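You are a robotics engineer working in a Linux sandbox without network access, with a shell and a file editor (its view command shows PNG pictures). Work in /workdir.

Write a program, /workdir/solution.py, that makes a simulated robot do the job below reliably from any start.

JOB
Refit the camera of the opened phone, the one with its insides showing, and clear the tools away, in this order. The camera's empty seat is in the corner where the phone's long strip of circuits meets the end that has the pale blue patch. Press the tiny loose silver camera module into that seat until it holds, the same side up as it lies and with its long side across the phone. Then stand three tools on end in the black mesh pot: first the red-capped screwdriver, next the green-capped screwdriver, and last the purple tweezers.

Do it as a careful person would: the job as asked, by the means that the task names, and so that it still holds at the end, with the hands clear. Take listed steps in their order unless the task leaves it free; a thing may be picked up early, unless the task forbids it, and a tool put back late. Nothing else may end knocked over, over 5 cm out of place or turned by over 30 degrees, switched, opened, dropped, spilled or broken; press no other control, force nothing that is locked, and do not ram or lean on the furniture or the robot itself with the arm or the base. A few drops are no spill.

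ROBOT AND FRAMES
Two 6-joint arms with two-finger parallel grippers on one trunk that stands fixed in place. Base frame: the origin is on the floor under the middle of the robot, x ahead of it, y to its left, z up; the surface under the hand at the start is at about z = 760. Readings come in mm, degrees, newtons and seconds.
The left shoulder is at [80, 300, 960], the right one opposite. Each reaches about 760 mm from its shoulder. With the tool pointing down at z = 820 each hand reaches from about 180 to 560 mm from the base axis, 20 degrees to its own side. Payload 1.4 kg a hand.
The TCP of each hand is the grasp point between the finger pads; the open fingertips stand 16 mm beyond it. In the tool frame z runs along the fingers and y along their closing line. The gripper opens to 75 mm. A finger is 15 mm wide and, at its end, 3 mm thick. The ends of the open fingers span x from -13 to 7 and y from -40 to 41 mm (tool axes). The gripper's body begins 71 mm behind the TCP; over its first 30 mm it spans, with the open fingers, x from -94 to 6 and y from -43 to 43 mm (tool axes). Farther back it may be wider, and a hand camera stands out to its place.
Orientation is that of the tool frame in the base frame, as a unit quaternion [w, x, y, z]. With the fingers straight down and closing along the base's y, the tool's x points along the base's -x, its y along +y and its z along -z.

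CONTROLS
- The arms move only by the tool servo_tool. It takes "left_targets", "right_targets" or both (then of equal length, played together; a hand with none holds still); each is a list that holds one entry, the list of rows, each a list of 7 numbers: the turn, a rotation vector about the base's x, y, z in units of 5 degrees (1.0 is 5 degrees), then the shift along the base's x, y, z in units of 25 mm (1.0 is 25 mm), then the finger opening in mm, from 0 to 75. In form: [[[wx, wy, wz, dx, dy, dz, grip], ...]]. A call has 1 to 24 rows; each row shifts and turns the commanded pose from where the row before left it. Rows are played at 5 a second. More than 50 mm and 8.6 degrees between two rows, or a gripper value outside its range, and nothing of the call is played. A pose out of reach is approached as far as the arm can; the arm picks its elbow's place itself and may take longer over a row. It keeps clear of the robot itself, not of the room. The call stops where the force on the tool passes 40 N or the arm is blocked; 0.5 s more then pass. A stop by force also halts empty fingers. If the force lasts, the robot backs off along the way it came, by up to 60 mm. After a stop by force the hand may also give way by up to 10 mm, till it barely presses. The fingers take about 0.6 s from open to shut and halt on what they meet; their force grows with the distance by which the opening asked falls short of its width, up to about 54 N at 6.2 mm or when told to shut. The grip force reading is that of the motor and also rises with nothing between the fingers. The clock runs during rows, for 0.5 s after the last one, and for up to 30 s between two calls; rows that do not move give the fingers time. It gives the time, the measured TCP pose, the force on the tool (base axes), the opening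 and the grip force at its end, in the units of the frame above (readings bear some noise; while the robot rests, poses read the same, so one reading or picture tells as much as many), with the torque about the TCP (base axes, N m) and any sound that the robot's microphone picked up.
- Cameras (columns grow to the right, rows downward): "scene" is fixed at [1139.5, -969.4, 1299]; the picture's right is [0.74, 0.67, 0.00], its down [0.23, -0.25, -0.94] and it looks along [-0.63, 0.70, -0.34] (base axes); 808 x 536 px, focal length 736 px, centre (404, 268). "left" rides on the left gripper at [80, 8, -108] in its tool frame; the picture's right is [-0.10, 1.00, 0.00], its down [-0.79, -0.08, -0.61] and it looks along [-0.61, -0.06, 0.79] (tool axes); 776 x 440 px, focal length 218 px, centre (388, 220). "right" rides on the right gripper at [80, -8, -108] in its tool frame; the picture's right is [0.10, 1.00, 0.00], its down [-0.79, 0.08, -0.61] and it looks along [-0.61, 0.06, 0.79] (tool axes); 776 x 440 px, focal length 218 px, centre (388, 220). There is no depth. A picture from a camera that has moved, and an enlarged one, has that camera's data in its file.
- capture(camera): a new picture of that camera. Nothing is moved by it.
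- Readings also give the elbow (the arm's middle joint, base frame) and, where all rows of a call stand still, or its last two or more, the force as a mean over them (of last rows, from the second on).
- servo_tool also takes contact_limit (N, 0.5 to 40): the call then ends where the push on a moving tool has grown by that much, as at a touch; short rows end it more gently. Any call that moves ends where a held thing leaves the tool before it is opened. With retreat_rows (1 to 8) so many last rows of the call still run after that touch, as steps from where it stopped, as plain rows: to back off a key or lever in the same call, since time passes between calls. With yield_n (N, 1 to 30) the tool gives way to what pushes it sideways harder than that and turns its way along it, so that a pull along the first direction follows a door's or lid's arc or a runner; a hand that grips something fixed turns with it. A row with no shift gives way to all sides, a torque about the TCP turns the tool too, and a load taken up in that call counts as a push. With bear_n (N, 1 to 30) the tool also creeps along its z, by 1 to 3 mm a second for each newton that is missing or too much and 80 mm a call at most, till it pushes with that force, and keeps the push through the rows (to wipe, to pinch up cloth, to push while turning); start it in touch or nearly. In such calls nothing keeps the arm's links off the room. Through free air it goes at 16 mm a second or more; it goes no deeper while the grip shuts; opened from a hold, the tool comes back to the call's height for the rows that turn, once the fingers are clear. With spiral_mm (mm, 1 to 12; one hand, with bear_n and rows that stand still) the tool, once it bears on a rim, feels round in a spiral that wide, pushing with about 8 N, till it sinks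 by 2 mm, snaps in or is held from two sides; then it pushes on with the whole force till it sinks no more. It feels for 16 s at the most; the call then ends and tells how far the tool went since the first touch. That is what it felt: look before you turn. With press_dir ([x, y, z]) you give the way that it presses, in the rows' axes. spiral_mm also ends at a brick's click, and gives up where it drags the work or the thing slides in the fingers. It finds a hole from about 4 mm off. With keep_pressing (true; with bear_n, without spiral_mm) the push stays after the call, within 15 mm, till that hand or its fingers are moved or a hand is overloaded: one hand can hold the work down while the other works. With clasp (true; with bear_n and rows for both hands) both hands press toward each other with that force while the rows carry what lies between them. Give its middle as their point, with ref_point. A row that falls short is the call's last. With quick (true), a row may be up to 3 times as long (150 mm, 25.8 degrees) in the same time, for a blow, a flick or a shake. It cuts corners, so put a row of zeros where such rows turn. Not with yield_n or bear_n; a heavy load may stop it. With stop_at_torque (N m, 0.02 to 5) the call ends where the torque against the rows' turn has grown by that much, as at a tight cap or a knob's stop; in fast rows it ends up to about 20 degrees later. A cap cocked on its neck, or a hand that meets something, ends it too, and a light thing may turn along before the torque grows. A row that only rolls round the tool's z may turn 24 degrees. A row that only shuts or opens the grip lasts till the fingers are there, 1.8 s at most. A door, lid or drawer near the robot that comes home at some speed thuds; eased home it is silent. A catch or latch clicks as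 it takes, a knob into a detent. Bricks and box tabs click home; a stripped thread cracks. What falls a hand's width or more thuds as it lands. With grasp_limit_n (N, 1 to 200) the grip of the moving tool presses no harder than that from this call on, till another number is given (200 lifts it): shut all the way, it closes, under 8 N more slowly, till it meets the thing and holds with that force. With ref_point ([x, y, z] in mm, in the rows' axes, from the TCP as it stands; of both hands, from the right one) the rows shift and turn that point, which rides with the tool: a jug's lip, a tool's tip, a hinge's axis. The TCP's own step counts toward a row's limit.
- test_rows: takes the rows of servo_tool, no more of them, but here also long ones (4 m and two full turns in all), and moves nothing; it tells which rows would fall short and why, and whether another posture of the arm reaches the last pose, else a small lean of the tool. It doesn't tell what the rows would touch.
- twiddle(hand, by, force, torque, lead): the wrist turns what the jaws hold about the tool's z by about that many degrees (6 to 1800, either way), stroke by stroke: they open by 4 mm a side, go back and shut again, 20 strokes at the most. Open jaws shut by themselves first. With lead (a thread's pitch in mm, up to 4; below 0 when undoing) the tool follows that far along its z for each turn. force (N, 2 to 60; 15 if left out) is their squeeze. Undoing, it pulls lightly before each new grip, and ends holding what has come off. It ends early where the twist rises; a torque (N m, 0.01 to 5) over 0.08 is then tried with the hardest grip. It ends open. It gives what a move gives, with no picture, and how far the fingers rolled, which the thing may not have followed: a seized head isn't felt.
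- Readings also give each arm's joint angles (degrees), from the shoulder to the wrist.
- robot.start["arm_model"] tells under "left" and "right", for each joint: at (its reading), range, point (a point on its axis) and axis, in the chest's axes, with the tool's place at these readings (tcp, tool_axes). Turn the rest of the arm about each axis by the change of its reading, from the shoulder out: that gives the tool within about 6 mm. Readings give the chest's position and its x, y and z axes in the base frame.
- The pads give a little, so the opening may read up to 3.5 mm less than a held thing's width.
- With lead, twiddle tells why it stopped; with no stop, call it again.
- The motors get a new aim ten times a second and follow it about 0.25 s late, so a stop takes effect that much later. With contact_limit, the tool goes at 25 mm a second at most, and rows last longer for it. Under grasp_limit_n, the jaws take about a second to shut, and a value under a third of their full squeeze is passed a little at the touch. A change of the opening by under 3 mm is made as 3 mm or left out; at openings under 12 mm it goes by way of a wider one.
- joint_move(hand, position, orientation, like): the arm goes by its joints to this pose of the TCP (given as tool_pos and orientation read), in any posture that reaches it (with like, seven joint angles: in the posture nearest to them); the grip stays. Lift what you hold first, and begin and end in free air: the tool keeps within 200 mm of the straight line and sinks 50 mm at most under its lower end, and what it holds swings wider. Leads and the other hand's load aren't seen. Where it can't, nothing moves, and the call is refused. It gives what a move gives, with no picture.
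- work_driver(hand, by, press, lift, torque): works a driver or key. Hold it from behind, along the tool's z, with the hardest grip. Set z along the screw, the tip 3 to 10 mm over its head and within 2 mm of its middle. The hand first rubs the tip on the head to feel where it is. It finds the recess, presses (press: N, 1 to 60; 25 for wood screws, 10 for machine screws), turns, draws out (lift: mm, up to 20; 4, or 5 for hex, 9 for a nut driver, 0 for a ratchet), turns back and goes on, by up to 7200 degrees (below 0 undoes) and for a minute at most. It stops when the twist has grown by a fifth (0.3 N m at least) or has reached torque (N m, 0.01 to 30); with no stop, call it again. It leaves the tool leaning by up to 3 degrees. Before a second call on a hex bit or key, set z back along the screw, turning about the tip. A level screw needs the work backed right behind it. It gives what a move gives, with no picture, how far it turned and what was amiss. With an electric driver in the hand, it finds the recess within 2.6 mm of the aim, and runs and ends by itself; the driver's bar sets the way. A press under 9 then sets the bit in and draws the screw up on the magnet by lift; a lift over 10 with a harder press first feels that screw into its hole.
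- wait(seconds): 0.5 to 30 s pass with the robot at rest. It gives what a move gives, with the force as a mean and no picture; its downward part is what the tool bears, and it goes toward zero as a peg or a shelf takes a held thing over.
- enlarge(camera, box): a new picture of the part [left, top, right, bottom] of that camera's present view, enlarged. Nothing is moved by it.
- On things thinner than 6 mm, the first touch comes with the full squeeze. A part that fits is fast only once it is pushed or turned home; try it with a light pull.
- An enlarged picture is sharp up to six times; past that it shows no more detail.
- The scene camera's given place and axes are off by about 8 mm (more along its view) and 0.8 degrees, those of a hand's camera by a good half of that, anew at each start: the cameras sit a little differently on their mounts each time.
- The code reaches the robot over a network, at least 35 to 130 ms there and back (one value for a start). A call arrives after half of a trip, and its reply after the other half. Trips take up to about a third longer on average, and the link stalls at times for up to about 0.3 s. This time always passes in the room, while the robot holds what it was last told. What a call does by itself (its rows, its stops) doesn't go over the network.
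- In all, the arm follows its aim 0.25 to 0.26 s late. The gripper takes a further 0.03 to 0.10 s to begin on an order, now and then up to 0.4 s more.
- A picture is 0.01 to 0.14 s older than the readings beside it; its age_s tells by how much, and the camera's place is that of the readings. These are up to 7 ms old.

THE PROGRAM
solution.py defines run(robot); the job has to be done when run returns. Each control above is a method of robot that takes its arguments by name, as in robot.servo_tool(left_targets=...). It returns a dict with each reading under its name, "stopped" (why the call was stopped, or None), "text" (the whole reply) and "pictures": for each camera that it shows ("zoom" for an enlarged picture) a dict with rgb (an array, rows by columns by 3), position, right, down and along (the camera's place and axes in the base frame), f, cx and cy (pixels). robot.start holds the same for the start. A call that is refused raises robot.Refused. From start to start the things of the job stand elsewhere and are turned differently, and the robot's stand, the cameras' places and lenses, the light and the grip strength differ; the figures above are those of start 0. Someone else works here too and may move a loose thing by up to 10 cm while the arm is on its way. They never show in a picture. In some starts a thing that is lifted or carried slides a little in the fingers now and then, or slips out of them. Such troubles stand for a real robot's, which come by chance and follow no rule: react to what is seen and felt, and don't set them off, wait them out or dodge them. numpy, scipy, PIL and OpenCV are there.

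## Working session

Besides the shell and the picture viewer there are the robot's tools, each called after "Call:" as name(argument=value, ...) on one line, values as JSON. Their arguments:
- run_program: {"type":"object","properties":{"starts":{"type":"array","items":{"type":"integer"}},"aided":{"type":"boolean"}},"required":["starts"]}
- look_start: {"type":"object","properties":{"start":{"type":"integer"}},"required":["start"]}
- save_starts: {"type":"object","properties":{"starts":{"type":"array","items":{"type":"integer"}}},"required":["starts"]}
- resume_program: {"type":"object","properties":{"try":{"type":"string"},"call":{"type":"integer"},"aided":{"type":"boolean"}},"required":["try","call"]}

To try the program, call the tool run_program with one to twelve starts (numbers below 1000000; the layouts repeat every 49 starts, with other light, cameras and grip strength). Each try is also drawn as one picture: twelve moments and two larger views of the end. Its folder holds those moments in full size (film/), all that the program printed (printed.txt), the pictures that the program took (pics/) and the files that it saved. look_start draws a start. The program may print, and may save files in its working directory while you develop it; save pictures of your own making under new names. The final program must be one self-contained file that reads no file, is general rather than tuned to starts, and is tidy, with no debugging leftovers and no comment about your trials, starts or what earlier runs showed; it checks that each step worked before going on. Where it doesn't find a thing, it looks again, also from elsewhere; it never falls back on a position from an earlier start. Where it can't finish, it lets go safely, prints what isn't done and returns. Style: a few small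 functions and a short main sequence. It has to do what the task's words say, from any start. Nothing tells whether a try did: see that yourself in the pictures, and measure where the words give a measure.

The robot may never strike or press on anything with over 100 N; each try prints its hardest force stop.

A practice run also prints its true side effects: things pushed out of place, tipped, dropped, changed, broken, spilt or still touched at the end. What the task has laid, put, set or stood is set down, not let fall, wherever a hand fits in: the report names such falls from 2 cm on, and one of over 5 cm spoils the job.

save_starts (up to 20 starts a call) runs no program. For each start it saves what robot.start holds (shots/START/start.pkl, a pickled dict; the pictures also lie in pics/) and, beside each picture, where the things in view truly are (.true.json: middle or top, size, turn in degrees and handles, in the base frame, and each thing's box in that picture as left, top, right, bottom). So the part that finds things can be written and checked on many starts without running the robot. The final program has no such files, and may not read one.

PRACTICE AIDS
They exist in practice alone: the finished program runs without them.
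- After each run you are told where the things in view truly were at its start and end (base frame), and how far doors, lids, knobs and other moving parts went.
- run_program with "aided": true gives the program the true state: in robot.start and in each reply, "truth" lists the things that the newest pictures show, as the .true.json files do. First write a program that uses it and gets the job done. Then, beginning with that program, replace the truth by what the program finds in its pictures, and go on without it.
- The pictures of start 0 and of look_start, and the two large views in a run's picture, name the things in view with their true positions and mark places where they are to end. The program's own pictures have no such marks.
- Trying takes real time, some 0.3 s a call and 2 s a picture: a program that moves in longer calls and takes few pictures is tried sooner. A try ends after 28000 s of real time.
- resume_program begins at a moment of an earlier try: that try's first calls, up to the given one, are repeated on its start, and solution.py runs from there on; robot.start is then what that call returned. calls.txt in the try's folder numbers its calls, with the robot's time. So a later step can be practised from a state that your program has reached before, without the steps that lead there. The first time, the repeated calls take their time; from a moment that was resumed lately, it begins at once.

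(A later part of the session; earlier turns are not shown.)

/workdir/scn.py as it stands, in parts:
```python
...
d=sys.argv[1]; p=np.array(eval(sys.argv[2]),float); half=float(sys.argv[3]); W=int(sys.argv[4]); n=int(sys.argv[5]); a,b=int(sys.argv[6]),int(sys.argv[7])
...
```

Call:
run_program(starts=[385,386,387,388,389,390,391,392,393,394,395,396])

```text
start 385: the program ran to its end; ended at 512 s after 361 calls; force stops 0; side effects: none; picture: runs/067_start385/film.png
truly, at the start (base frame, mm): opened phone middle [399.0, -140.0, 763.0], turned -92.0 degrees; red-capped screwdriver middle [428.0, -267.0, 766.0], turned 87.0 degrees; pen pot middle [599.0, -186.0, 809.0], turned 32.0 degrees; green-capped screwdriver middle [432.0, -310.0, 766.0], turned 87.0 degrees; purple tweezers middle [553.0, -313.0, 766.0], turned 39.0 degrees; steel pry card middle [413.0, -310.0, 760.0], turned -138.0 degrees; green swivel cap middle [493.0, -302.0, 770.0], turned to -2.9 degrees (shut 0.0, open 360.0); red swivel cap middle [489.0, -259.0, 770.0], turned to -2.9 degrees (shut 0.0, open 360.0); heating plate switch middle [413.0, -418.0, 780.0], turned to -11.0 degrees (shut -11.0, open 11.0); steel tweezers leg middle [498.0, -329.0, 763.0], turned to -0.0 degrees (shut 0.0, open 1.0); steel tweezers middle [493.0, -325.0, 763.0], turned -154.0 degrees; purple tweezers leg middle [549.0, -313.0, 766.0], turned to -0.0 degrees (shut 0.0, open 1.0); camera module middle [490.0, -170.0, 761.0], turned -82.0 degrees; tape roll middle [566.0, -370.0, 770.0], turned -160.0 degrees; bubble wrap middle [582.0, -366.0, 761.0], its own corners [[533.0, -314.0, 761.0], [527.0, -410.0, 761.0], [631.0, -418.0, 761.0], [637.0, -322.0, 761.0]], 100%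 lying open; screen heating plate middle [511.0, -494.0, 771.0], turned -93.0 degrees
truly, at the end (base frame, mm): opened phone middle [399.0, -140.0, 763.0], turned -92.0 degrees; red-capped screwdriver middle [609.0, -188.0, 813.0], turned 106.0 degrees; pen pot middle [598.0, -186.0, 809.0], turned 32.0 degrees; green-capped screwdriver middle [598.0, -190.0, 813.0], turned 76.0 degrees; purple tweezers middle [592.0, -191.0, 821.0], turned -165.0 degrees; steel pry card middle [413.0, -310.0, 760.0], turned -138.0 degrees; heating plate switch middle [413.0, -418.0, 780.0], turned to -11.0 degrees (shut -11.0, open 11.0); steel tweezers leg middle [498.0, -329.0, 763.0], turned to -0.0 degrees (shut 0.0, open 1.0); steel tweezers middle [493.0, -325.0, 763.0], turned -154.0 degrees; white phone middle [456.0, 79.0, 765.0], turned -85.0 degrees; yellowed phone case middle [456.0, 79.0, 765.0], turned -85.0 degrees; tape roll middle [566.0, -370.0, 770.0], turned -160.0 degrees; purple tweezers leg middle [594.0, -193.0, 823.0], turned to -0.0 degrees (shut 0.0, open 1.0); bubble wrap middle [582.0, -366.0, 761.0], its own corners [[534.0, -315.0, 761.0], [527.0, -410.0, 761.0], [631.0, -418.0, 761.0], [637.0, -322.0, 761.0]], 100% lying open; heating plate dial middle [414.0, -541.0, 788.0], turned to 0.0 degrees (shut 0.0, open 240.0); camera module middle [420.0, -72.0, 763.0], turned -92.0 degrees
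truly, parts that move: green swivel cap turns from 0 (shut) to 360 (open) degrees: -2.9 at the start, -2.9 to 4.4 on the way, -0.1 at the end; red swivel cap turns from 0 (shut) to 360 (open) degrees: -2.9 at the start, -26.9 to -2.9 on the way, -23.8 at the end; heating plate switch turns from -11 (shut) to 11 (open) degrees: -11 at the start, -11 to -11 on the way, -11 at the end; steel tweezers leg turns from 0 (shut) to 1 (open) degrees: -0 at the start, -0 to -0 on the way, -0 at the end; purple tweezers leg turns from 0 (shut) to 1 (open) degrees: -0 at the start, -0 to 1.1 on the way, -0 at the end; heating plate dial turns from 0 (shut) to 240 (open) degrees: 0 at the start, 0 to 0 on the way, 0 at the end; white phone side key slides from 0 (shut) to 1 (open) mm: -0 at the start, -0 to -0 on the way, -0 at the end; cracked black phone side key slides from 0 (shut) to 1 (open) mm: -0 at the start, -0 to -0 on the way, -0 at the end
The job is done.

start 386: the program ran to its end; ended at 498 s after 356 calls; force stops 0; side effects: none; picture: runs/067_start386/film.png
truly, at the start (base frame, mm): opened phone middle [351.0, -146.0, 763.0], turned 81.0 degrees; red-capped screwdriver middle [428.0, -267.0, 766.0], turned 87.0 degrees; pen pot middle [592.0, -186.0, 809.0], turned -179.0 degrees; green-capped screwdriver middle [432.0, -310.0, 766.0], turned 87.0 degrees; purple tweezers middle [553.0, -313.0, 766.0], turned 39.0 degrees; steel pry card middle [413.0, -310.0, 760.0], turned -138.0 degrees; green swivel cap middle [493.0, -302.0, 770.0], turned to -2.9 degrees (shut 0.0, open 360.0); red swivel cap middle [489.0, -259.0, 770.0], turned to -2.9 degrees (shut 0.0, open 360.0); heating plate switch middle [413.0, -418.0,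 780.0], turned to -11.0 degrees (shut -11.0, open 11.0); steel tweezers leg middle [498.0, -329.0, 763.0], turned to -0.0 degrees (shut 0.0, open 1.0); steel tweezers middle [493.0, -325.0, 763.0], turned -154.0 degrees; purple tweezers leg middle [549.0, -313.0, 766.0], turned to -0.0 degrees (shut 0.0, open 1.0); opened phone side key middle [307.0, -180.0, 764.0], slid to -0.0 (shut 0.0, open 1.0); camera module middle [490.0, -170.0, 761.0], turned -82.0 degrees; tape roll middle [566.0, -370.0, 770.0], turned -160.0 degrees; bubble wrap middle [582.0, -366.0, 761.0], its own corners [[533.0, -314.0, 761.0], [527.0, -410.0, 761.0], [631.0, -418.0, 761.0], [637.0, -322.0, 761.0]], 100% lying open
truly, at the end (base frame, mm): opened phone middle [351.0, -146.0, 763.0], turned 81.0 degrees; red-capped screwdriver middle [595.0, -180.0, 815.0], turned 26.0 degrees; pen pot middle [592.0, -186.0, 809.0], turned -179.0 degrees; green-capped screwdriver middle [590.0, -195.0, 813.0], turned -39.0 degrees; purple tweezers middle [590.0, -185.0, 820.0], turned 174.0 degrees; steel pry card middle [413.0, -310.0, 760.0], turned -138.0 degrees; heating plate switch middle [413.0, -418.0, 780.0], turned to -11.0 degrees (shut -11.0, open 11.0); camera module middle [322.0, -211.0, 763.0], turned -100.0 degrees; steel tweezers leg middle [498.0, -329.0, 763.0], turned to -0.0 degrees (shut 0.0, open 1.0); steel tweezers middle [493.0, -325.0, 763.0], turned -154.0 degrees; white phone middle [456.0, 79.0, 765.0], turned -85.0 degrees; yellowed phone case middle [456.0, 79.0, 765.0], turned -85.0 degrees; tape roll middle [566.0, -370.0, 770.0], turned -160.0 degrees; purple tweezers leg middle [592.0, -188.0, 821.0], turned to 0.0 degrees (shut 0.0, open 1.0); green swivel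 cap middle [624.0, -203.0, 864.0], turned to -9.1 degrees (shut 0.0, open 360.0); bubble wrap middle [582.0, -366.0, 761.0], its own corners [[533.0, -314.0, 761.0], [527.0, -410.0, 761.0], [630.0, -418.0, 761.0], [637.0, -322.0, 761.0]], 100% lying open
truly, parts that move: green swivel cap turns from 0 (shut) to 360 (open) degrees: -2.9 at the start, -9.9 to -2.2 on the way, -9.1 at the end; red swivel cap turns from 0 (shut) to 360 (open) degrees: -2.9 at the start, -2.9 to 7.4 on the way, -1.5 at the end; heating plate switch turns from -11 (shut) to 11 (open) degrees: -11 at the start, -11 to -11 on the way, -11 at the end; steel tweezers leg turns from 0 (shut) to 1 (open) degrees: -0 at the start, -0 to -0 on the way, -0 at the end; purple tweezers leg turns from 0 (shut) to 1 (open) degrees: -0 at the start, -0 to 1.1 on the way, 0 at the end; opened phone side key slides from 0 (shut) to 1 (open) mm: -0 at the start, -0 to -0 on the way, -0 at the end; heating plate dial turns from 0 (shut) to 240 (open) degrees: 0 at the start, 0 to 0 on the way, 0 at the end; cracked black phone side key slides from 0 (shut) to 1 (open) mm: -0 at the start, -0 to -0 on the way, -0 at the end
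The job is done.

start 387: the program ran to its end; ended at 629 s after 458 calls; force stops 0; side effects: none; picture: runs/067_start387/film.png
truly, at the start (base frame, mm): opened phone middle [357.0, -100.0, 763.0], turned 179.0 degrees; red-capped screwdriver middle [378.0, -267.0, 766.0], turned 87.0 degrees; pen pot middle [516.0, -180.0, 809.0], turned -86.0 degrees; green-capped screwdriver middle [382.0, -310.0, 766.0], turned 87.0 degrees; purple tweezers middle [503.0, -313.0, 766.0], turned 39.0 degrees; green swivel cap middle [443.0, -302.0, 770.0], turned to -2.9 degrees (shut 0.0, open 360.0); red swivel cap middle [439.0, -259.0, 770.0], turned to -2.9 degrees (shut 0.0, open 360.0); steel pry card middle [363.0, -310.0, 760.0], turned -138.0 degrees; steel tweezers leg middle [448.0, -329.0, 763.0], turned to -0.0 degrees (shut 0.0, open 1.0); steel tweezers middle [443.0, -325.0, 763.0], turned -154.0 degrees; purple tweezers leg middle [499.0, -313.0, 766.0], turned to -0.0 degrees (shut 0.0, open 1.0); heating plate switch middle [363.0, -418.0, 780.0], turned to -11.0 degrees (shut -11.0, open 11.0); tape roll middle [516.0, -370.0, 770.0], turned -160.0 degrees; camera module middle [440.0, -170.0, 761.0], turned -82.0 degrees; bubble wrap middle [532.0, -366.0, 761.0], its own corners [[483.0, -314.0, 761.0], [477.0, -410.0, 761.0], [581.0, -418.0, 761.0], [587.0, -322.0, 761.0]], 100% lying open; opened phone side key middle [396.0, -138.0, 764.0], slid to -0.0 (shut 0.0, open 1.0)
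truly, at the end (base frame, mm): opened phone middle [357.0, -100.0, 763.0], turned 179.0 degrees; red-capped screwdriver middle [521.0, -180.0, 813.0], turned 4.0 degrees; pen pot middle [516.0, -180.0, 809.0], turned -86.0 degrees; green-capped screwdriver middle [512.0, -192.0, 813.0], turned 95.0 degrees; purple tweezers middle [513.0, -180.0, 819.0], turned 178.0 degrees; steel pry card middle [363.0, -310.0, 760.0], turned -138.0 degrees; steel tweezers leg middle [448.0, -329.0, 763.0], turned to -0.0 degrees (shut 0.0, open 1.0); green swivel cap middle [545.0, -200.0, 865.0], turned to 18.2 degrees (shut 0.0, open 360.0); steel tweezers middle [443.0, -325.0, 763.0], turned -154.0 degrees; purple tweezers leg middle [515.0, -183.0, 821.0], turned to 0.0 degrees (shut 0.0, open 1.0); heating plate switch middle [363.0, -418.0, 780.0], turned to -11.0 degrees (shut -11.0, open 11.0); red swivel cap middle [534.0, -148.0, 865.0], turned to -2.5 degrees (shut 0.0, open 360.0); tape roll middle [516.0, -370.0, 770.0], turned -160.0 degrees; bubble wrap middle [532.0, -366.0, 761.0], its own corners [[483.0, -314.0, 761.0], [477.0, -410.0, 761.0], [580.0, -418.0, 761.0], [587.0, -322.0, 761.0]], 100% lying open; camera module middle [425.0, -120.0, 763.0], turned -1.0 degrees; white phone middle [406.0, 79.0, 765.0], turned -85.0 degrees
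truly, parts that move: green swivel cap turns from 0 (shut) to 360 (open) degrees: -2.9 at the start, -14.8 to 18.3 on the way, 18.2 at the end; red swivel cap turns from 0 (shut) to 360 (open) degrees: -2.9 at the start, -3.9 to 5.5 on the way, -2.5 at the end; steel tweezers leg turns from 0 (shut) to 1 (open) degrees: -0 at the start, -0 to -0 on the way, -0 at the end; purple tweezers leg turns from 0 (shut) to 1 (open) degrees: -0 at the start, -0 to 1.1 on the way, 0 at the end; heating plate switch turns from -11 (shut) to 11 (open) degrees: -11 at the start, -11 to -11 on the way, -11 at the end; opened phone side key slides from 0 (shut) to 1 (open) mm: -0 at the start, -0 to -0 on the way, -0 at the end; heating plate dial turns from 0 (shut) to 240 (open) degrees: 0 at the start, 0 to 0 on the way, 0 at the end; cracked black phone side key slides from 0 (shut) to 1 (open) mm: -0 at the start, -0 to -0 on the way, -0 at the end
The job is done.

start 388: the program ran to its end; ended at 512 s after 359 calls; force stops 0; side effects: none; picture: runs/067_start388/film.png
truly, at the start (base frame, mm): opened phone middle [431.0, -103.0, 763.0], turned -7.0 degrees; red-capped screwdriver middle [428.0, -267.0, 766.0], turned 87.0 degrees; pen pot middle [585.0, -161.0, 809.0], turned 127.0 degrees; green-capped screwdriver middle [432.0, -310.0, 766.0], turned 87.0 degrees; purple tweezers middle [553.0, -313.0, 766.0], turned 39.0 degrees; steel pry card middle [413.0, -310.0, 760.0], turned -138.0 degrees; green swivel cap middle [493.0, -302.0, 770.0], turned to -2.9 degrees (shut 0.0, open 360.0); red swivel cap middle [489.0, -259.0, 770.0], turned to -2.9 degrees (shut 0.0, open 360.0); heating plate switch middle [413.0, -418.0, 780.0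], turned to -11.0 degrees (shut -11.0, open 11.0); steel tweezers leg middle [498.0, -329.0, 763.0], turned to -0.0 degrees (shut 0.0, open 1.0); steel tweezers middle [493.0, -325.0, 763.0], turned -154.0 degrees; purple tweezers leg middle [549.0, -313.0, 766.0], turned to -0.0 degrees (shut 0.0, open 1.0); camera module middle [490.0, -170.0, 761.0], turned -82.0 degrees; tape roll middle [566.0, -370.0, 770.0], turned -160.0 degrees; bubble wrap middle [582.0, -366.0, 761.0], its own corners [[533.0, -314.0, 761.0], [527.0, -410.0, 761.0], [631.0, -418.0, 761.0], [637.0, -322.0, 761.0]], 100% lying open; screen heating plate middle [511.0, -494.0, 771.0], turned -93.0 degrees
truly, at the end (base frame, mm): opened phone middle [432.0, -103.0, 763.0], turned -7.0 degrees; red-capped screwdriver middle [596.0, -163.0, 813.0], turned -55.0 degrees; pen pot middle [585.0, -161.0, 809.0], turned 126.0 degrees; green-capped screwdriver middle [585.0, -163.0, 813.0], turned 72.0 degrees; purple tweezers middle [579.0, -155.0, 820.0], turned -156.0 degrees; steel pry card middle [413.0, -310.0, 760.0], turned -138.0 degrees; heating plate switch middle [413.0, -418.0, 780.0], turned to -11.0 degrees (shut -11.0, open 11.0); steel tweezers leg middle [498.0, -329.0, 763.0], turned to -0.0 degrees (shut 0.0, open 1.0); steel tweezers middle [493.0, -325.0, 763.0], turned -154.0 degrees; tape roll middle [566.0, -370.0, 770.0], turned -160.0 degrees; white phone middle [456.0, 79.0, 765.0], turned -85.0 degrees; yellowed phone case middle [456.0, 79.0, 765.0], turned -85.0 degrees; green swivel cap middle [615.0, -180.0, 865.0], turned to -21.0 degrees (shut 0.0, open 360.0); purple tweezers leg middle [580.0, -157.0, 823.0], turned to -0.0 degrees (shut 0.0, open 1.0); bubble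 wrap middle [582.0, -366.0, 761.0], its own corners [[533.0, -314.0, 761.0], [527.0, -410.0, 761.0], [631.0, -418.0, 761.0], [637.0, -322.0, 761.0]], 100% lying open; red swivel cap middle [600.0, -128.0, 864.0], turned to 5.7 degrees (shut 0.0, open 360.0)
truly, parts that move: green swivel cap turns from 0 (shut) to 360 (open) degrees: -2.9 at the start, -21 to -2.5 on the way, -21 at the end; red swivel cap turns from 0 (shut) to 360 (open) degrees: -2.9 at the start, -3 to 18.4 on the way, 5.7 at the end; heating plate switch turns from -11 (shut) to 11 (open) degrees: -11 at the start, -11 to -11 on the way, -11 at the end; steel tweezers leg turns from 0 (shut) to 1 (open) degrees: -0 at the start, -0 to -0 on the way, -0 at the end; purple tweezers leg turns from 0 (shut) to 1 (open) degrees: -0 at the start, -0 to 1.1 on the way, -0 at the end; heating plate dial turns from 0 (shut) to 240 (open) degrees: 0 at the start, 0 to 0 on the way, 0 at the end; cracked black phone side key slides from 0 (shut) to 1 (open) mm: -0 at the start, -0 to -0 on the way, -0 at the end; white phone side key slides from 0 (shut) to 1 (open) mm: -0 at the start, -0 to -0 on the way, -0 at the end
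The job is done.

start 389: the program ran to its end; ended at 938 s after 650 calls; force stops 0; side effects: none; picture: runs/067_start389/film.png
truly, at the start (base frame, mm): opened phone middle [283.0, -155.0, 763.0], turned 97.0 degrees; red-capped screwdriver middle [378.0, -267.0, 766.0], turned 87.0 degrees; pen pot middle [527.0, -158.0, 809.0], turned -126.0 degrees; green-capped screwdriver middle [382.0, -310.0, 766.0], turned 87.0 degrees; purple tweezers middle [503.0, -313.0, 766.0], turned 39.0 degrees; green swivel cap middle [443.0, -302.0, 770.0], turned to -2.9 degrees (shut 0.0, open 360.0); steel pry card middle [363.0, -310.0, 760.0], turned -138.0 degrees; red swivel cap middle [439.0, -259.0, 770.0], turned to -2.9 degrees (shut 0.0, open 360.0); steel tweezers leg middle [448.0, -329.0, 763.0], turned to -0.0 degrees (shut 0.0, open 1.0); steel tweezers middle [443.0, -325.0, 763.0], turned -154.0 degrees; purple tweezers leg middle [499.0, -313.0, 766.0], turned to -0.0 degrees (shut 0.0, open 1.0); heating plate switch middle [363.0, -418.0, 780.0], turned to -11.0 degrees (shut -11.0, open 11.0); tape roll middle [516.0, -370.0, 770.0], turned -160.0 degrees; camera module middle [440.0, -170.0, 761.0], turned -82.0 degrees; bubble wrap middle [532.0, -366.0, 761.0], its own corners [[483.0, -314.0, 761.0], [477.0, -410.0, 761.0], [581.0, -418.0, 761.0], [587.0, -322.0, 761.0]], 100% lying open; screen heating plate middle [461.0, -494.0, 771.0], turned -93.0 degrees
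truly, at the end (base frame, mm): opened phone middle [388.0, -123.0, 763.0], turned 95.0 degrees; red-capped screwdriver middle [541.0, -160.0, 813.0], turned 31.0 degrees; pen pot middle [528.0, -157.0, 809.0], turned -126.0 degrees; green-capped screwdriver middle [531.0, -168.0, 813.0], turned 83.0 degrees; purple tweezers middle [527.0, -156.0, 818.0], turned -158.0 degrees; steel pry card middle [363.0, -310.0, 760.0], turned -138.0 degrees; steel tweezers leg middle [448.0, -329.0, 763.0], turned to -0.0 degrees (shut 0.0, open 1.0); steel tweezers middle [443.0, -325.0, 763.0], turned -154.0 degrees; heating plate switch middle [363.0, -418.0, 780.0], turned to -11.0 degrees (shut -11.0, open 11.0); camera module middle [375.0, -193.0, 763.0], turned 96.0 degrees; opened phone side key middle [354.0, -166.0, 764.0], slid to -0.0 (shut 0.0, open 1.0); tape roll middle [516.0, -370.0, 770.0], turned -160.0 degrees; purple tweezers leg middle [530.0, -158.0, 820.0], turned to -0.0 degrees (shut 0.0, open 1.0); bubble wrap middle [532.0, -366.0, 761.0], its own corners [[483.0, -314.0, 761.0], [477.0, -410.0, 761.0], [581.0, -418.0, 761.0], [587.0, -322.0, 761.0]], 100% lying open; white phone middle [406.0, 79.0, 765.0], turned -85.0 degrees; red swivel cap middle [548.0, -127.0, 865.0], turned to 26.1 degrees (shut 0.0, open 360.0)
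truly, parts that move: green swivel cap turns from 0 (shut) to 360 (open) degrees: -2.9 at the start, -66.9 to -1 on the way, -66.9 at the end; red swivel cap turns from 0 (shut) to 360 (open) degrees: -2.9 at the start, -3 to 26.1 on the way, 26.1 at the end; steel tweezers leg turns from 0 (shut) to 1 (open) degrees: -0 at the start, -0 to -0 on the way, -0 at the end; purple tweezers leg turns from 0 (shut) to 1 (open) degrees: -0 at the start, -0 to 1.1 on the way, -0 at the end; heating plate switch turns from -11 (shut) to 11 (open) degrees: -11 at the start, -11 to -11 on the way, -11 at the end; heating plate dial turns from 0 (shut) to 240 (open) degrees: 0 at the start, 0 to 0 on the way, 0 at the end; opened phone side key slides from 0 (shut) to 1 (open) mm: -0 at the start, -0 to -0 on the way, -0 at the end; cracked black phone side key slides from 0 (shut) to 1 (open) mm: -0 at the start, -0 to -0 on the way, -0 at the end
Trying again: the camera module is not where it should be
Trying again: the camera module is not to be seen
Trying again: the camera module is not to be seen
Trying again: the fingers missed the camera module
The job is done.

start 390: the program ran to its end; ended at 566 s after 413 calls; force stops 0; side effects: none; picture: runs/067_start390/film.png
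truly, at the start (base frame, mm): opened phone middle [381.0, -189.0, 763.0], turned 177.0 degrees; red-capped screwdriver middle [428.0, -267.0, 766.0], turned 87.0 degrees; pen pot middle [586.0, -152.0, 809.0], turned -174.0 degrees; green-capped screwdriver middle [432.0, -310.0, 766.0], turned 87.0 degrees; purple tweezers middle [376.0, -376.0, 764.0], turned 173.0 degrees; steel pry card middle [413.0, -310.0, 760.0], turned -138.0 degrees; purple tweezers leg middle [378.0, -379.0, 764.0], turned to -0.0 degrees (shut 0.0, open 1.0); green swivel cap middle [493.0, -302.0, 770.0], turned to -2.9 degrees (shut 0.0, open 360.0); red swivel cap middle [489.0, -259.0, 770.0], turned to -2.9 degrees (shut 0.0, open 360.0); heating plate switch middle [413.0, -418.0, 780.0], turned to -11.0 degrees (shut -11.0, open 11.0); steel tweezers leg middle [498.0, -329.0, 763.0], turned to -0.0 degrees (shut 0.0, open 1.0); steel tweezers middle [493.0, -325.0, 763.0], turned -154.0 degrees; camera module middle [490.0, -170.0, 761.0], turned -82.0 degrees; tape roll middle [566.0, -370.0, 770.0], turned -160.0 degrees; bubble wrap middle [582.0, -366.0, 761.0], its own corners [[533.0, -314.0, 761.0], [527.0, -410.0, 761.0], [630.0, -418.0, 761.0], [637.0, -322.0, 761.0]], 100% lying open; screen heating plate middle [511.0, -494.0, 771.0], turned -93.0 degrees
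truly, at the end (base frame, mm): opened phone middle [382.0, -189.0, 763.0], turned 177.0 degrees; red-capped screwdriver middle [587.0, -151.0, 813.0], turned -67.0 degrees; pen pot middle [586.0, -152.0, 809.0], turned -174.0 degrees; green-capped screwdriver middle [604.0, -164.0, 821.0], turned 36.0 degrees; purple tweezers middle [583.0, -156.0, 820.0], turned -166.0 degrees; steel pry card middle [417.0, -334.0, 760.0], turned -131.0 degrees; opened phone side key middle [419.0, -229.0, 764.0], slid to -0.0 (shut 0.0, open 1.0); heating plate switch middle [413.0, -418.0, 780.0], turned to -11.0 degrees (shut -11.0, open 11.0); camera module middle [449.0, -212.0, 763.0], turned -4.0 degrees; steel tweezers leg middle [498.0, -329.0, 763.0], turned to -0.0 degrees (shut 0.0, open 1.0); steel tweezers middle [493.0, -325.0, 763.0], turned -154.0 degrees; white phone middle [456.0, 79.0, 765.0], turned -85.0 degrees; yellowed phone case middle [456.0, 79.0, 765.0], turned -85.0 degrees; tape roll middle [566.0, -370.0, 770.0], turned -160.0 degrees; purple tweezers leg middle [583.0, -153.0, 823.0], turned to -0.0 degrees (shut 0.0, open 1.0); green swivel cap middle [619.0, -173.0, 880.0], turned to -8.4 degrees (shut 0.0, open 360.0)
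truly, parts that move: purple tweezers leg turns from 0 (shut) to 1 (open) degrees: -0 at the start, -0 to 1.1 on the way, -0 at the end; green swivel cap turns from 0 (shut) to 360 (open) degrees: -2.9 at the start, -8.9 to -2.1 on the way, -8.4 at the end; red swivel cap turns from 0 (shut) to 360 (open) degrees: -2.9 at the start, -4.4 to 7.7 on the way, 7.7 at the end; heating plate switch turns from -11 (shut) to 11 (open) degrees: -11 at the start, -11 to -11 on the way, -11 at the end; steel tweezers leg turns from 0 (shut) to 1 (open) degrees: -0 at the start, -0 to -0 on the way, -0 at the end; heating plate dial turns from 0 (shut) to 240 (open) degrees: 0 at the start, 0 to 0 on the way, 0 at the end; cracked black phone side key slides from 0 (shut) to 1 (open) mm: -0 at the start, -0 to -0 on the way, -0 at the end; white phone side key slides from 0 (shut) to 1 (open) mm: -0 at the start, -0 to -0 on the way, -0 at the end
Trying again: the pair of purple tweezers is not where it should be
Trying again: stopped in row 8 (right hand): the held thing left the tool
The job is done.

start 391: the program ran to its end; ended at 431 s after 308 calls; force stops 0; side effects: none; picture: runs/067_start391/film.png
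truly, at the start (base frame, mm): opened phone middle [360.0, -143.0, 763.0], turned 155.0 degrees; red-capped screwdriver middle [428.0, -267.0, 766.0], turned 87.0 degrees; pen pot middle [593.0, -164.0, 809.0], turned 38.0 degrees; green-capped screwdriver middle [432.0, -310.0, 766.0], turned 87.0 degrees; purple tweezers middle [432.0, -372.0, 764.0], turned 173.0 degrees; steel pry card middle [413.0, -310.0, 760.0], turned -138.0 degrees; purple tweezers leg middle [434.0, -375.0, 764.0], turned to -0.0 degrees (shut 0.0, open 1.0); green swivel cap middle [493.0, -302.0, 770.0], turned to -2.9 degrees (shut 0.0, open 360.0); red swivel cap middle [489.0, -259.0, 770.0], turned to -2.9 degrees (shut 0.0, open 360.0); heating plate switch middle [413.0, -418.0, 780.0], turned to -11.0 degrees (shut -11.0, open 11.0); opened phone side key middle [380.0, -194.0, 764.0], slid to -0.0 (shut 0.0, open 1.0); steel tweezers leg middle [498.0, -329.0, 763.0], turned to -0.0 degrees (shut 0.0, open 1.0); steel tweezers middle [493.0, -325.0, 763.0], turned -154.0 degrees; camera module middle [490.0, -170.0, 761.0], turned -82.0 degrees; tape roll middle [566.0, -370.0, 770.0], turned -160.0 degrees; bubble wrap middle [582.0, -366.0, 761.0], its own corners [[533.0, -314.0, 761.0], [527.0, -410.0, 761.0], [630.0, -418.0, 761.0], [637.0, -322.0, 761.0]], 100% lying open
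truly, at the end (base frame, mm): opened phone middle [360.0, -143.0, 763.0], turned 155.0 degrees; red-capped screwdriver middle [597.0, -167.0, 813.0], turned 81.0 degrees; pen pot middle [593.0, -164.0, 809.0], turned 38.0 degrees; green-capped screwdriver middle [586.0, -176.0, 813.0], turned 80.0 degrees; purple tweezers middle [590.0, -159.0, 819.0], turned 172.0 degrees; steel pry card middle [413.0, -310.0, 760.0], turned -138.0 degrees; heating plate switch middle [413.0, -418.0, 780.0], turned to -11.0 degrees (shut -11.0, open 11.0); camera module middle [414.0, -189.0, 763.0], turned -26.0 degrees; steel tweezers leg middle [498.0, -329.0, 763.0], turned to -0.0 degrees (shut 0.0, open 1.0); steel tweezers middle [493.0, -325.0, 763.0], turned -154.0 degrees; white phone middle [456.0, 79.0, 765.0], turned -85.0 degrees; yellowed phone case middle [456.0, 79.0, 765.0], turned -85.0 degrees; tape roll middle [566.0, -370.0, 770.0], turned -160.0 degrees; green swivel cap middle [617.0, -191.0, 865.0], turned to -5.3 degrees (shut 0.0, open 360.0); purple tweezers leg middle [592.0, -162.0, 821.0], turned to -0.0 degrees (shut 0.0, open 1.0); bubble wrap middle [582.0, -366.0, 761.0], its own corners [[533.0, -314.0, 761.0], [527.0, -410.0, 761.0], [630.0, -418.0, 761.0], [637.0, -322.0, 761.0]], 100% lying open
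truly, parts that move: purple tweezers leg turns from 0 (shut) to 1 (open) degrees: -0 at the start, -0 to -0 on the way, -0 at the end; green swivel cap turns from 0 (shut) to 360 (open) degrees: -2.9 at the start, -5.3 to 5.3 on the way, -5.3 at the end; red swivel cap turns from 0 (shut) to 360 (open) degrees: -2.9 at the start, -2.9 to 4.5 on the way, -0.4 at the end; heating plate switch turns from -11 (shut) to 11 (open) degrees: -11 at the start, -11 to -11 on the way, -11 at the end; opened phone side key slides from 0 (shut) to 1 (open) mm: -0 at the start, -0 to -0 on the way, -0 at the end; steel tweezers leg turns from 0 (shut) to 1 (open) degrees: -0 at the start, -0 to -0 on the way, -0 at the end; heating plate dial turns from 0 (shut) to 240 (open) degrees: 0 at the start, 0 to 0 on the way, 0 at the end; cracked black phone side key slides from 0 (shut) to 1 (open) mm: -0 at the start, -0 to -0 on the way, -0 at the end
The job is done.

start 392: the program ran to its end; ended at 443 s after 327 calls; force stops 0; side effects: none; picture: runs/067_start392/film.png
truly, at the start (base frame, mm): opened phone middle [419.0, -161.0, 763.0], turned 144.0 degrees; red-capped screwdriver middle [478.0, -267.0, 766.0], turned 87.0 degrees; pen pot middle [624.0, -197.0, 809.0], turned 109.0 degrees; green-capped screwdriver middle [482.0, -310.0, 766.0], turned 87.0 degrees; purple tweezers middle [478.0, -373.0, 764.0], turned -171.0 degrees; steel pry card middle [463.0, -310.0, 760.0], turned -138.0 degrees; purple tweezers leg middle [481.0, -375.0, 764.0], turned to -0.0 degrees (shut 0.0, open 1.0); heating plate switch middle [463.0, -418.0, 780.0], turned to -11.0 degrees (shut -11.0, open 11.0); green swivel cap middle [543.0, -302.0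, 770.0], turned to -2.9 degrees (shut 0.0, open 360.0); red swivel cap middle [539.0, -259.0, 770.0], turned to -2.9 degrees (shut 0.0, open 360.0); steel tweezers leg middle [548.0, -329.0, 763.0], turned to -0.0 degrees (shut 0.0, open 1.0); steel tweezers middle [543.0, -325.0, 763.0], turned -154.0 degrees; camera module middle [540.0, -170.0, 761.0], turned -82.0 degrees; tape roll middle [616.0, -370.0, 770.0], turned -160.0 degrees; heating plate dial middle [464.0, -541.0, 788.0], turned to 0.0 degrees (shut 0.0, open 240.0); white phone middle [506.0, 79.0, 765.0], turned -85.0 degrees
truly, at the end (base frame, mm): opened phone middle [419.0, -161.0, 763.0], turned 144.0 degrees; red-capped screwdriver middle [685.0, -150.0, 813.0], turned 97.0 degrees; pen pot middle [673.0, -146.0, 809.0], turned 109.0 degrees; green-capped screwdriver middle [673.0, -146.0, 813.0], turned 62.0 degrees; purple tweezers middle [667.0, -146.0, 820.0], turned 176.0 degrees; steel pry card middle [463.0, -311.0, 760.0], turned -138.0 degrees; opened phone side key middle [429.0, -215.0, 764.0], slid to -0.0 (shut 0.0, open 1.0); camera module middle [463.0, -216.0, 763.0], turned -37.0 degrees; heating plate switch middle [463.0, -418.0, 780.0], turned to -11.0 degrees (shut -11.0, open 11.0); steel tweezers leg middle [548.0, -329.0, 763.0], turned to -0.0 degrees (shut 0.0, open 1.0); steel tweezers middle [543.0, -325.0, 763.0], turned -154.0 degrees; white phone middle [506.0, 79.0, 765.0], turned -85.0 degrees; yellowed phone case middle [506.0, 79.0, 765.0], turned -85.0 degrees; heating plate dial middle [464.0, -541.0, 788.0], turned to 0.0 degrees (shut 0.0, open 240.0); tape roll middle [616.0, -370.0, 770.0], turned -160.0 degrees; used phone battery middle [400.0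, -555.0, 762.0], turned -94.0 degrees
truly, parts that move: purple tweezers leg turns from 0 (shut) to 1 (open) degrees: -0 at the start, -0 to -0 on the way, -0 at the end; heating plate switch turns from -11 (shut) to 11 (open) degrees: -11 at the start, -11 to -11 on the way, -11 at the end; green swivel cap turns from 0 (shut) to 360 (open) degrees: -2.9 at the start, -33.2 to 14.4 on the way, -33.2 at the end; red swivel cap turns from 0 (shut) to 360 (open) degrees: -2.9 at the start, -4.5 to -0.4 on the way, -3.1 at the end; steel tweezers leg turns from 0 (shut) to 1 (open) degrees: -0 at the start, -0 to -0 on the way, -0 at the end; heating plate dial turns from 0 (shut) to 240 (open) degrees: 0 at the start, 0 to 0 on the way, 0 at the end; opened phone side key slides from 0 (shut) to 1 (open) mm: -0 at the start, -0 to -0 on the way, -0 at the end; cracked black phone side key slides from 0 (shut) to 1 (open) mm: -0 at the start, -0 to -0 on the way, -0 at the end
The job is done.

start 393: the program ran to its end; ended at 591 s after 409 calls; force stops 0; side effects: none; picture: runs/067_start393/film.png
truly, at the start (base frame, mm): opened phone middle [437.0, -137.0, 763.0], turned 45.0 degrees; red-capped screwdriver middle [478.0, -267.0, 766.0], turned 87.0 degrees; pen pot middle [605.0, -201.0, 809.0], turned 5.0 degrees; green-capped screwdriver middle [482.0, -310.0, 766.0], turned 87.0 degrees; purple tweezers middle [603.0, -313.0, 766.0], turned 39.0 degrees; steel pry card middle [463.0, -310.0, 760.0], turned -138.0 degrees; heating plate switch middle [463.0, -418.0, 780.0], turned to -11.0 degrees (shut -11.0, open 11.0); green swivel cap middle [543.0, -302.0, 770.0], turned to -2.9 degrees (shut 0.0, open 360.0);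 red swivel cap middle [539.0, -259.0, 770.0], turned to -2.9 degrees (shut 0.0, open 360.0); steel tweezers leg middle [548.0, -329.0, 763.0], turned to -0.0 degrees (shut 0.0, open 1.0); steel tweezers middle [543.0, -325.0, 763.0], turned -154.0 degrees; purple tweezers leg middle [599.0, -313.0, 766.0], turned to -0.0 degrees (shut 0.0, open 1.0); tape roll middle [616.0, -370.0, 770.0], turned -160.0 degrees; heating plate dial middle [464.0, -541.0, 788.0], turned to 0.0 degrees (shut 0.0, open 240.0); white phone middle [506.0, 79.0, 765.0], turned -85.0 degrees; bubble wrap middle [632.0, -366.0, 761.0], its own corners [[583.0, -314.0, 761.0], [577.0, -410.0, 761.0], [681.0, -418.0, 761.0], [687.0, -322.0, 761.0]], 100% lying open
truly, at the end (base frame, mm): opened phone middle [437.0, -137.0, 763.0], turned 45.0 degrees; red-capped screwdriver middle [615.0, -203.0, 813.0], turned 179.0 degrees; pen pot middle [605.0, -201.0, 809.0], turned 5.0 degrees; green-capped screwdriver middle [605.0, -203.0, 813.0], turned 5.0 degrees; purple tweezers middle [599.0, -194.0, 820.0], turned -158.0 degrees; steel pry card middle [463.0, -310.0, 760.0], turned -138.0 degrees; heating plate switch middle [463.0, -418.0, 780.0], turned to -11.0 degrees (shut -11.0, open 11.0); camera module middle [376.0, -172.0, 763.0], turned -131.0 degrees; steel tweezers leg middle [548.0, -329.0, 763.0], turned to -0.0 degrees (shut 0.0, open 1.0); steel tweezers middle [543.0, -325.0, 763.0], turned -154.0 degrees; purple tweezers leg middle [600.0, -196.0, 823.0], turned to -0.0 degrees (shut 0.0, open 1.0); white phone middle [506.0, 79.0, 765.0], turned -85.0 degrees; yellowed phone case middle [506.0, 79.0, 765.0], turned -85.0 degrees; green swivel cap middle [634.0, -222.0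, 864.0], turned to 10.7 degrees (shut 0.0, open 360.0); red swivel cap middle [620.0, -168.0, 864.0], turned to 52.3 degrees (shut 0.0, open 360.0); heating plate dial middle [464.0, -541.0, 788.0], turned to 0.0 degrees (shut 0.0, open 240.0)
truly, parts that move: heating plate switch turns from -11 (shut) to 11 (open) degrees: -11 at the start, -11 to -11 on the way, -11 at the end; green swivel cap turns from 0 (shut) to 360 (open) degrees: -2.9 at the start, -3 to 13.1 on the way, 10.7 at the end; red swivel cap turns from 0 (shut) to 360 (open) degrees: -2.9 at the start, -3.1 to 52.5 on the way, 52.3 at the end; steel tweezers leg turns from 0 (shut) to 1 (open) degrees: -0 at the start, -0 to -0 on the way, -0 at the end; purple tweezers leg turns from 0 (shut) to 1 (open) degrees: -0 at the start, -0 to 1.1 on the way, -0 at the end; heating plate dial turns from 0 (shut) to 240 (open) degrees: 0 at the start, 0 to 0 on the way, 0 at the end; white phone side key slides from 0 (shut) to 1 (open) mm: -0 at the start, -0 to -0 on the way, -0 at the end; opened phone side key slides from 0 (shut) to 1 (open) mm: -0 at the start, -0 to -0 on the way, -0 at the end
The job is done.

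start 394: the program ran to its end; ended at 640 s after 471 calls; force stops 0; side effects: none; picture: runs/067_start394/film.png
truly, at the start (base frame, mm): opened phone middle [333.0, -148.0, 763.0], turned -142.0 degrees; red-capped screwdriver middle [378.0, -267.0, 766.0], turned 87.0 degrees; pen pot middle [518.0, -181.0, 809.0], turned -61.0 degrees; green-capped screwdriver middle [382.0, -310.0, 766.0], turned 87.0 degrees; purple tweezers middle [503.0, -313.0, 766.0], turned 39.0 degrees; green swivel cap middle [443.0, -302.0, 770.0], turned to -2.9 degrees (shut 0.0, open 360.0); steel pry card middle [363.0, -310.0, 760.0], turned -138.0 degrees; red swivel cap middle [439.0, -259.0, 770.0], turned to -2.9 degrees (shut 0.0, open 360.0); steel tweezers leg middle [448.0, -329.0, 763.0], turned to -0.0 degrees (shut 0.0, open 1.0); steel tweezers middle [443.0, -325.0, 763.0], turned -154.0 degrees; purple tweezers leg middle [499.0, -313.0, 766.0], turned to -0.0 degrees (shut 0.0, open 1.0); heating plate switch middle [363.0, -418.0, 780.0], turned to -11.0 degrees (shut -11.0, open 11.0); tape roll middle [516.0, -370.0, 770.0], turned -160.0 degrees; camera module middle [440.0, -170.0, 761.0], turned -82.0 degrees; bubble wrap middle [532.0, -366.0, 761.0], its own corners [[483.0, -314.0, 761.0], [477.0, -410.0, 761.0], [581.0, -418.0, 761.0], [587.0, -322.0, 761.0]], 100% lying open; screen heating plate middle [461.0, -494.0, 771.0], turned -93.0 degrees
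truly, at the end (base frame, mm): opened phone middle [333.0, -148.0, 763.0], turned -142.0 degrees; red-capped screwdriver middle [513.0, -173.0, 813.0], turned 4.0 degrees; pen pot middle [519.0, -180.0, 809.0], turned -61.0 degrees; green-capped screwdriver middle [535.0, -190.0, 820.0], turned -33.0 degrees; purple tweezers middle [523.0, -181.0, 816.0], turned -141.0 degrees; steel pry card middle [363.0, -310.0, 760.0], turned -138.0 degrees; steel tweezers leg middle [448.0, -329.0, 763.0], turned to -0.0 degrees (shut 0.0, open 1.0); steel tweezers middle [443.0, -325.0, 763.0], turned -154.0 degrees; heating plate switch middle [363.0, -418.0, 780.0], turned to -11.0 degrees (shut -11.0, open 11.0); purple tweezers leg middle [526.0, -182.0, 818.0], turned to -0.0 degrees (shut 0.0, open 1.0); tape roll middle [516.0, -370.0, 770.0], turned -160.0 degrees; red swivel cap middle [538.0, -149.0, 864.0], turned to 8.0 degrees (shut 0.0, open 360.0); opened phone side key middle [388.0, -153.0, 764.0], slid to -0.0 (shut 0.0, open 1.0); bubble wrap middle [532.0, -366.0, 761.0], its own corners [[483.0, -315.0, 761.0], [477.0, -410.0, 761.0], [581.0, -418.0, 761.0], [587.0, -322.0, 761.0]], 100% lying open; white phone middle [406.0, 79.0, 765.0], turned -85.0 degrees; yellowed phone case middle [406.0, 79.0, 765.0], turned -85.0 degrees
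truly, parts that move: green swivel cap turns from 0 (shut) to 360 (open) degrees: -2.9 at the start, -3 to 15.4 on the way, 15.4 at the end; red swivel cap turns from 0 (shut) to 360 (open) degrees: -2.9 at the start, -3.5 to 9.9 on the way, 8 at the end; steel tweezers leg turns from 0 (shut) to 1 (open) degrees: -0 at the start, -0 to -0 on the way, -0 at the end; purple tweezers leg turns from 0 (shut) to 1 (open) degrees: -0 at the start, -0 to 1.1 on the way, -0 at the end; heating plate switch turns from -11 (shut) to 11 (open) degrees: -11 at the start, -11 to -11 on the way, -11 at the end; heating plate dial turns from 0 (shut) to 240 (open) degrees: 0 at the start, 0 to 0 on the way, 0 at the end; cracked black phone side key slides from 0 (shut) to 1 (open) mm: -0 at the start, -0 to -0 on the way, -0 at the end; opened phone side key slides from 0 (shut) to 1 (open) mm: -0 at the start, -0 to -0 on the way, -0 at the end
The job is done.

start 395: the program ran to its end; ended at 617 s after 427 calls; force stops 0; side effects: none; picture: runs/067_start395/film.png
truly, at the start (base frame, mm): opened phone middle [477.0, -140.0, 763.0], turned 21.0 degrees; red-capped screwdriver middle [528.0, -267.0, 766.0], turned 87.0 degrees; pen pot middle [666.0, -122.0, 809.0], turned 70.0 degrees; green-capped screwdriver middle [532.0, -310.0, 766.0], turned 87.0 degrees; purple tweezers middle [653.0, -313.0, 766.0], turned 39.0 degrees; steel pry card middle [513.0, -310.0, 760.0], turned -138.0 degrees; heating plate switch middle [513.0, -418.0, 780.0], turned to -11.0 degrees (shut -11.0, open 11.0); opened phone side key middle [426.0, -119.0, 764.0], slid to -0.0 (shut 0.0, open 1.0); green swivel cap middle [593.0, -302.0, 770.0], turned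 to -2.9 degrees (shut 0.0, open 360.0); red swivel cap middle [589.0, -259.0, 770.0], turned to -2.9 degrees (shut 0.0, open 360.0); steel tweezers leg middle [598.0, -329.0, 763.0], turned to -0.0 degrees (shut 0.0, open 1.0); steel tweezers middle [593.0, -325.0, 763.0], turned -154.0 degrees; camera module middle [590.0, -170.0, 761.0], turned -82.0 degrees; purple tweezers leg middle [649.0, -313.0, 766.0], turned to -0.0 degrees (shut 0.0, open 1.0); heating plate dial middle [514.0, -541.0, 788.0], turned to 0.0 degrees (shut 0.0, open 240.0); used phone battery middle [450.0, -555.0, 762.0], turned -94.0 degrees
truly, at the end (base frame, mm): opened phone middle [476.0, -140.0, 763.0], turned 21.0 degrees; red-capped screwdriver middle [667.0, -125.0, 813.0], turned -30.0 degrees; pen pot middle [662.0, -123.0, 809.0], turned 71.0 degrees; green-capped screwdriver middle [658.0, -130.0, 813.0], turned -13.0 degrees; purple tweezers middle [653.0, -115.0, 821.0], turned -156.0 degrees; steel pry card middle [513.0, -311.0, 760.0], turned -138.0 degrees; heating plate switch middle [513.0, -418.0, 780.0], turned to -11.0 degrees (shut -11.0, open 11.0); camera module middle [406.0, -147.0, 763.0], turned -158.0 degrees; opened phone side key middle [425.0, -119.0, 764.0], slid to -0.0 (shut 0.0, open 1.0); steel tweezers leg middle [598.0, -329.0, 763.0], turned to -0.0 degrees (shut 0.0, open 1.0); steel tweezers middle [593.0, -325.0, 763.0], turned -154.0 degrees; white phone middle [556.0, 79.0, 765.0], turned -85.0 degrees; yellowed phone case middle [556.0, 79.0, 765.0], turned -85.0 degrees; heating plate dial middle [514.0, -541.0, 788.0], turned to 0.0 degrees (shut 0.0, open 240.0); used phone battery middle [450.0, -555.0, 762.0], turned -94.0 degrees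; tape roll middle [666.0, -370.0, 770.0], turned -160.0 degrees
truly, parts that move: heating plate switch turns from -11 (shut) to 11 (open) degrees: -11 at the start, -11 to -11 on the way, -11 at the end; opened phone side key slides from 0 (shut) to 1 (open) mm: -0 at the start, -0 to -0 on the way, -0 at the end; green swivel cap turns from 0 (shut) to 360 (open) degrees: -2.9 at the start, -8.8 to -1.7 on the way, -6.8 at the end; red swivel cap turns from 0 (shut) to 360 (open) degrees: -2.9 at the start, -4.5 to 8 on the way, 6 at the end; steel tweezers leg turns from 0 (shut) to 1 (open) degrees: -0 at the start, -0 to -0 on the way, -0 at the end; purple tweezers leg turns from 0 (shut) to 1 (open) degrees: -0 at the start, -0 to 1.1 on the way, -0 at the end; heating plate dial turns from 0 (shut) to 240 (open) degrees: 0 at the start, 0 to 0 on the way, 0 at the end; white phone side key slides from 0 (shut) to 1 (open) mm: -0 at the start, -0 to -0 on the way, -0 at the end
The job is done.

start 396: the program ran to its end; ended at 494 s after 344 calls; force stops 0; side effects: none; picture: runs/067_start396/film.png
truly, at the start (base frame, mm): opened phone middle [360.0, -139.0, 763.0], turned 34.0 degrees; red-capped screwdriver middle [428.0, -267.0, 766.0], turned 87.0 degrees; pen pot middle [566.0, -195.0, 809.0], turned -149.0 degrees; green-capped screwdriver middle [432.0, -310.0, 766.0], turned 87.0 degrees; purple tweezers middle [409.0, -369.0, 764.0], turned -176.0 degrees; steel pry card middle [413.0, -310.0, 760.0], turned -138.0 degrees; purple tweezers leg middle [412.0, -372.0, 764.0], turned to -0.0 degrees (shut 0.0, open 1.0); green swivel cap middle [493.0, -302.0, 770.0], turned to -2.9 degrees (shut 0.0, open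 360.0); red swivel cap middle [489.0, -259.0, 770.0], turned to -2.9 degrees (shut 0.0, open 360.0); heating plate switch middle [413.0, -418.0, 780.0], turned to -11.0 degrees (shut -11.0, open 11.0); steel tweezers leg middle [498.0, -329.0, 763.0], turned to -0.0 degrees (shut 0.0, open 1.0); steel tweezers middle [493.0, -325.0, 763.0], turned -154.0 degrees; camera module middle [490.0, -170.0, 761.0], turned -82.0 degrees; tape roll middle [566.0, -370.0, 770.0], turned -160.0 degrees; bubble wrap middle [582.0, -366.0, 761.0], its own corners [[533.0, -314.0, 761.0], [527.0, -410.0, 761.0], [630.0, -418.0, 761.0], [637.0, -322.0, 761.0]], 100% lying open; screen heating plate middle [511.0, -494.0, 771.0], turned -93.0 degrees
truly, at the end (base frame, mm): opened phone middle [360.0, -139.0, 763.0], turned 35.0 degrees; red-capped screwdriver middle [580.0, -197.0, 813.0], turned -34.0 degrees; pen pot middle [568.0, -195.0, 809.0], turned -149.0 degrees; green-capped screwdriver middle [570.0, -199.0, 814.0], turned 49.0 degrees; purple tweezers middle [562.0, -192.0, 819.0], turned -144.0 degrees; steel pry card middle [413.0, -310.0, 760.0], turned -138.0 degrees; heating plate switch middle [413.0, -418.0, 780.0], turned to -11.0 degrees (shut -11.0, open 11.0); steel tweezers leg middle [498.0, -329.0, 763.0], turned to -0.0 degrees (shut 0.0, open 1.0); steel tweezers middle [493.0, -325.0, 763.0], turned -155.0 degrees; purple tweezers leg middle [564.0, -194.0, 822.0], turned to -0.0 degrees (shut 0.0, open 1.0); green swivel cap middle [601.0, -212.0, 866.0], turned to -16.7 degrees (shut 0.0, open 360.0); camera module middle [293.0, -163.0, 763.0], turned -146.0 degrees; red swivel cap middle [584.0, -162.0, 865.0], turned to 13.8 degrees (shut 0.0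, open 360.0); white phone middle [456.0, 79.0, 765.0], turned -85.0 degrees; yellowed phone case middle [456.0, 79.0, 765.0], turned -85.0 degrees; tape roll middle [566.0, -370.0, 770.0], turned -160.0 degrees
truly, parts that move: purple tweezers leg turns from 0 (shut) to 1 (open) degrees: -0 at the start, -0 to -0 on the way, -0 at the end; green swivel cap turns from 0 (shut) to 360 (open) degrees: -2.9 at the start, -16.7 to 2.3 on the way, -16.7 at the end; red swivel cap turns from 0 (shut) to 360 (open) degrees: -2.9 at the start, -3.3 to 13.8 on the way, 13.8 at the end; heating plate switch turns from -11 (shut) to 11 (open) degrees: -11 at the start, -11 to -11 on the way, -11 at the end; steel tweezers leg turns from 0 (shut) to 1 (open) degrees: -0 at the start, -0 to -0 on the way, -0 at the end; heating plate dial turns from 0 (shut) to 240 (open) degrees: 0 at the start, 0 to 0 on the way, 0 at the end; white phone side key slides from 0 (shut) to 1 (open) mm: -0 at the start, -0 to -0 on the way, -0 at the end; cracked black phone side key slides from 0 (shut) to 1 (open) mm: -0 at the start, -0 to -0 on the way, -0 at the end
The job is done.
```

```bash
cd /workdir; grep -n "log(\|dump(" solution.py | cut -c1-100; python - <<'E'
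import numpy as np
R={385:((399,-140,-92),(420,-72,-92)),386:((351,-146,81),(322,-211,-100)),387:((357,-100,179),(425,-120,-1)),389:((388,-123,95),(375,-193,96)),390:((382,-189,177),(449,-212,-4)),391:((360,-143,155),(414,-189,-26)),392:((419,-161,144),(463,-216,-37)),393:((437,-137,45),(376,-172,-131)),395:((476,-140,21),(406,-147,-158)),396:((360,-139,35),(293,-163,-146))}
for s,(p,m) in R.items():
    a=np.radians(p[2]); d=np.subtract(m[:2],p[:2]); print(s,np.round([d@[np.cos(a),np.sin(a)]+68.5,d@[-np.sin(a),np.cos(a)]-18.6],1),(m[2]-p[2]+90)%180-90)
E
for s in 388 394 389; do echo $s $(ls runs/067_start$s/pics | grep "zoom.png" | tr '\n' ' '); done; ls runs/067_start389/pics | grep scene.png | head -16 | tr '\n' ' '; echo; ls runs/067_start392/pics | grep scene.png | tr '\n' ' '; cat scn.py | head -20
```

```text
433:    return lambda image, step: cv2.GaussianBlur(np.float32(np.log(image + 12.0) @ weights), (3, 
609:    seen = np.log(np.array([[view.sample(layer) for layer in spots] for view in views]) + 12.0)
610:    seen -= np.nanmedian(np.log(mosaic(views, bench_grid(2.0, 8.0)) + 12.0), axis=(0, 1))
385 [-0.2  0. ] 0
386 [-0.2 -0.1] -1
387 [0.2 0.2] 0
389 [-0.1  0.5] 1
390 [0.4 0.9] -1
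391 [0.1 0.3] -1
392 [0.6 0. ] -1
393 [ 0.6 -0.2] 4
395 [ 0.6 -0. ] 1
396 [-0.1  0.2] -1
388 078_zoom.png 100_zoom.png 115_zoom.png 123_zoom.png 137_zoom.png 166_zoom.png 230_zoom.png 297_zoom.png 351_zoom.png
394 081_zoom.png 142_zoom.png 167_zoom.png 186_zoom.png 194_zoom.png 209_zoom.png 234_zoom.png 286_zoom.png 349_zoom.png 411_zoom.png 467_zoom.png
389 084_zoom.png 104_zoom.png 120_zoom.png 128_zoom.png 152_zoom.png 155_zoom.png 159_zoom.png 162_zoom.png 185_zoom.png 189_zoom.png 193_zoom.png 196_zoom.png 216_zoom.png 221_zoom.png 224_zoom.png 227_zoom.png 234_zoom.png 267_zoom.png 298_zoom.png 307_zoom.png 343_zoom.png 351_zoom.png 400_zoom.png 416_zoom.png 426_zoom.png 433_zoom.png 445_zoom.png 471_zoom.png 532_zoom.png 600_zoom.png 650_zoom.png
000_scene.png 058_scene.png 077_scene.png 093_scene.png 134_scene.png 167_scene.png 200_scene.png 231_scene.png 242_scene.png 263_scene.png 281_scene.png 303_scene.png 327_scene.png 347_scene.png 359_scene.png 382_scene.png 
000_scene.png 057_scene.png 077_scene.png 092_scene.png 157_scene.png 174_scene.png 188_scene.png 196_scene.png 200_scene.png 210_scene.png 227_scene.png 244_scene.png 256_scene.png 264_scene.png 267_scene.png 271_scene.png 280_scene.png 298_scene.png 314_scene.png 327_scene.png 333_scene.png 336_scene.png 345_scene.png # scn.py RUNDIR x,y,z half W cols first last : scene crops about a point
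import sys,glob,json,numpy as np
from PIL import Image, ImageDraw
d=sys.argv[1]; p=np.array(eval(sys.argv[2]),float); half=float(sys.argv[3]); W=int(sys.argv[4]); n=int(sys.argv[5]); a,b=int(sys.argv[6]),int(sys.argv[7])
J=json.load(open(d+'/pics/000_scene.json'))
q=p-J['position']; z=q@J['along']; u=J['cx']+J['f']*(q@J['right'])/z; v=J['cy']+J['f']*(q@J['down'])/z; h=half*J['f']/z
ims=[]
for f in sorted(glob.glob(d+'/pics/*_scene.png'),key=lambda f:int(f.split('/')[-1].split('_')[0])):
    k=int(f.split('/')[-1].split('_')[0])
    if a<=k<=b:
        im=Image.open(f).convert('RGB').crop((int(u-h),int(v-h*.8),int(u+h),int(v+h*.8))).resize((W,int(W*.8)),Image.LANCZOS)
        ImageDraw.Draw(im).text((3,3),str(k),fill=(255,255,0)); ims.append(im)
H=int(W*.8); S=Image.new('RGB',(W*n,H*((len(ims)+n-1)//n)))
for i,im in enumerate(ims): S.paste(im,((i%n)*W,(i//n)*H))
S.save('tmp/a.png'); print(S.size)
```

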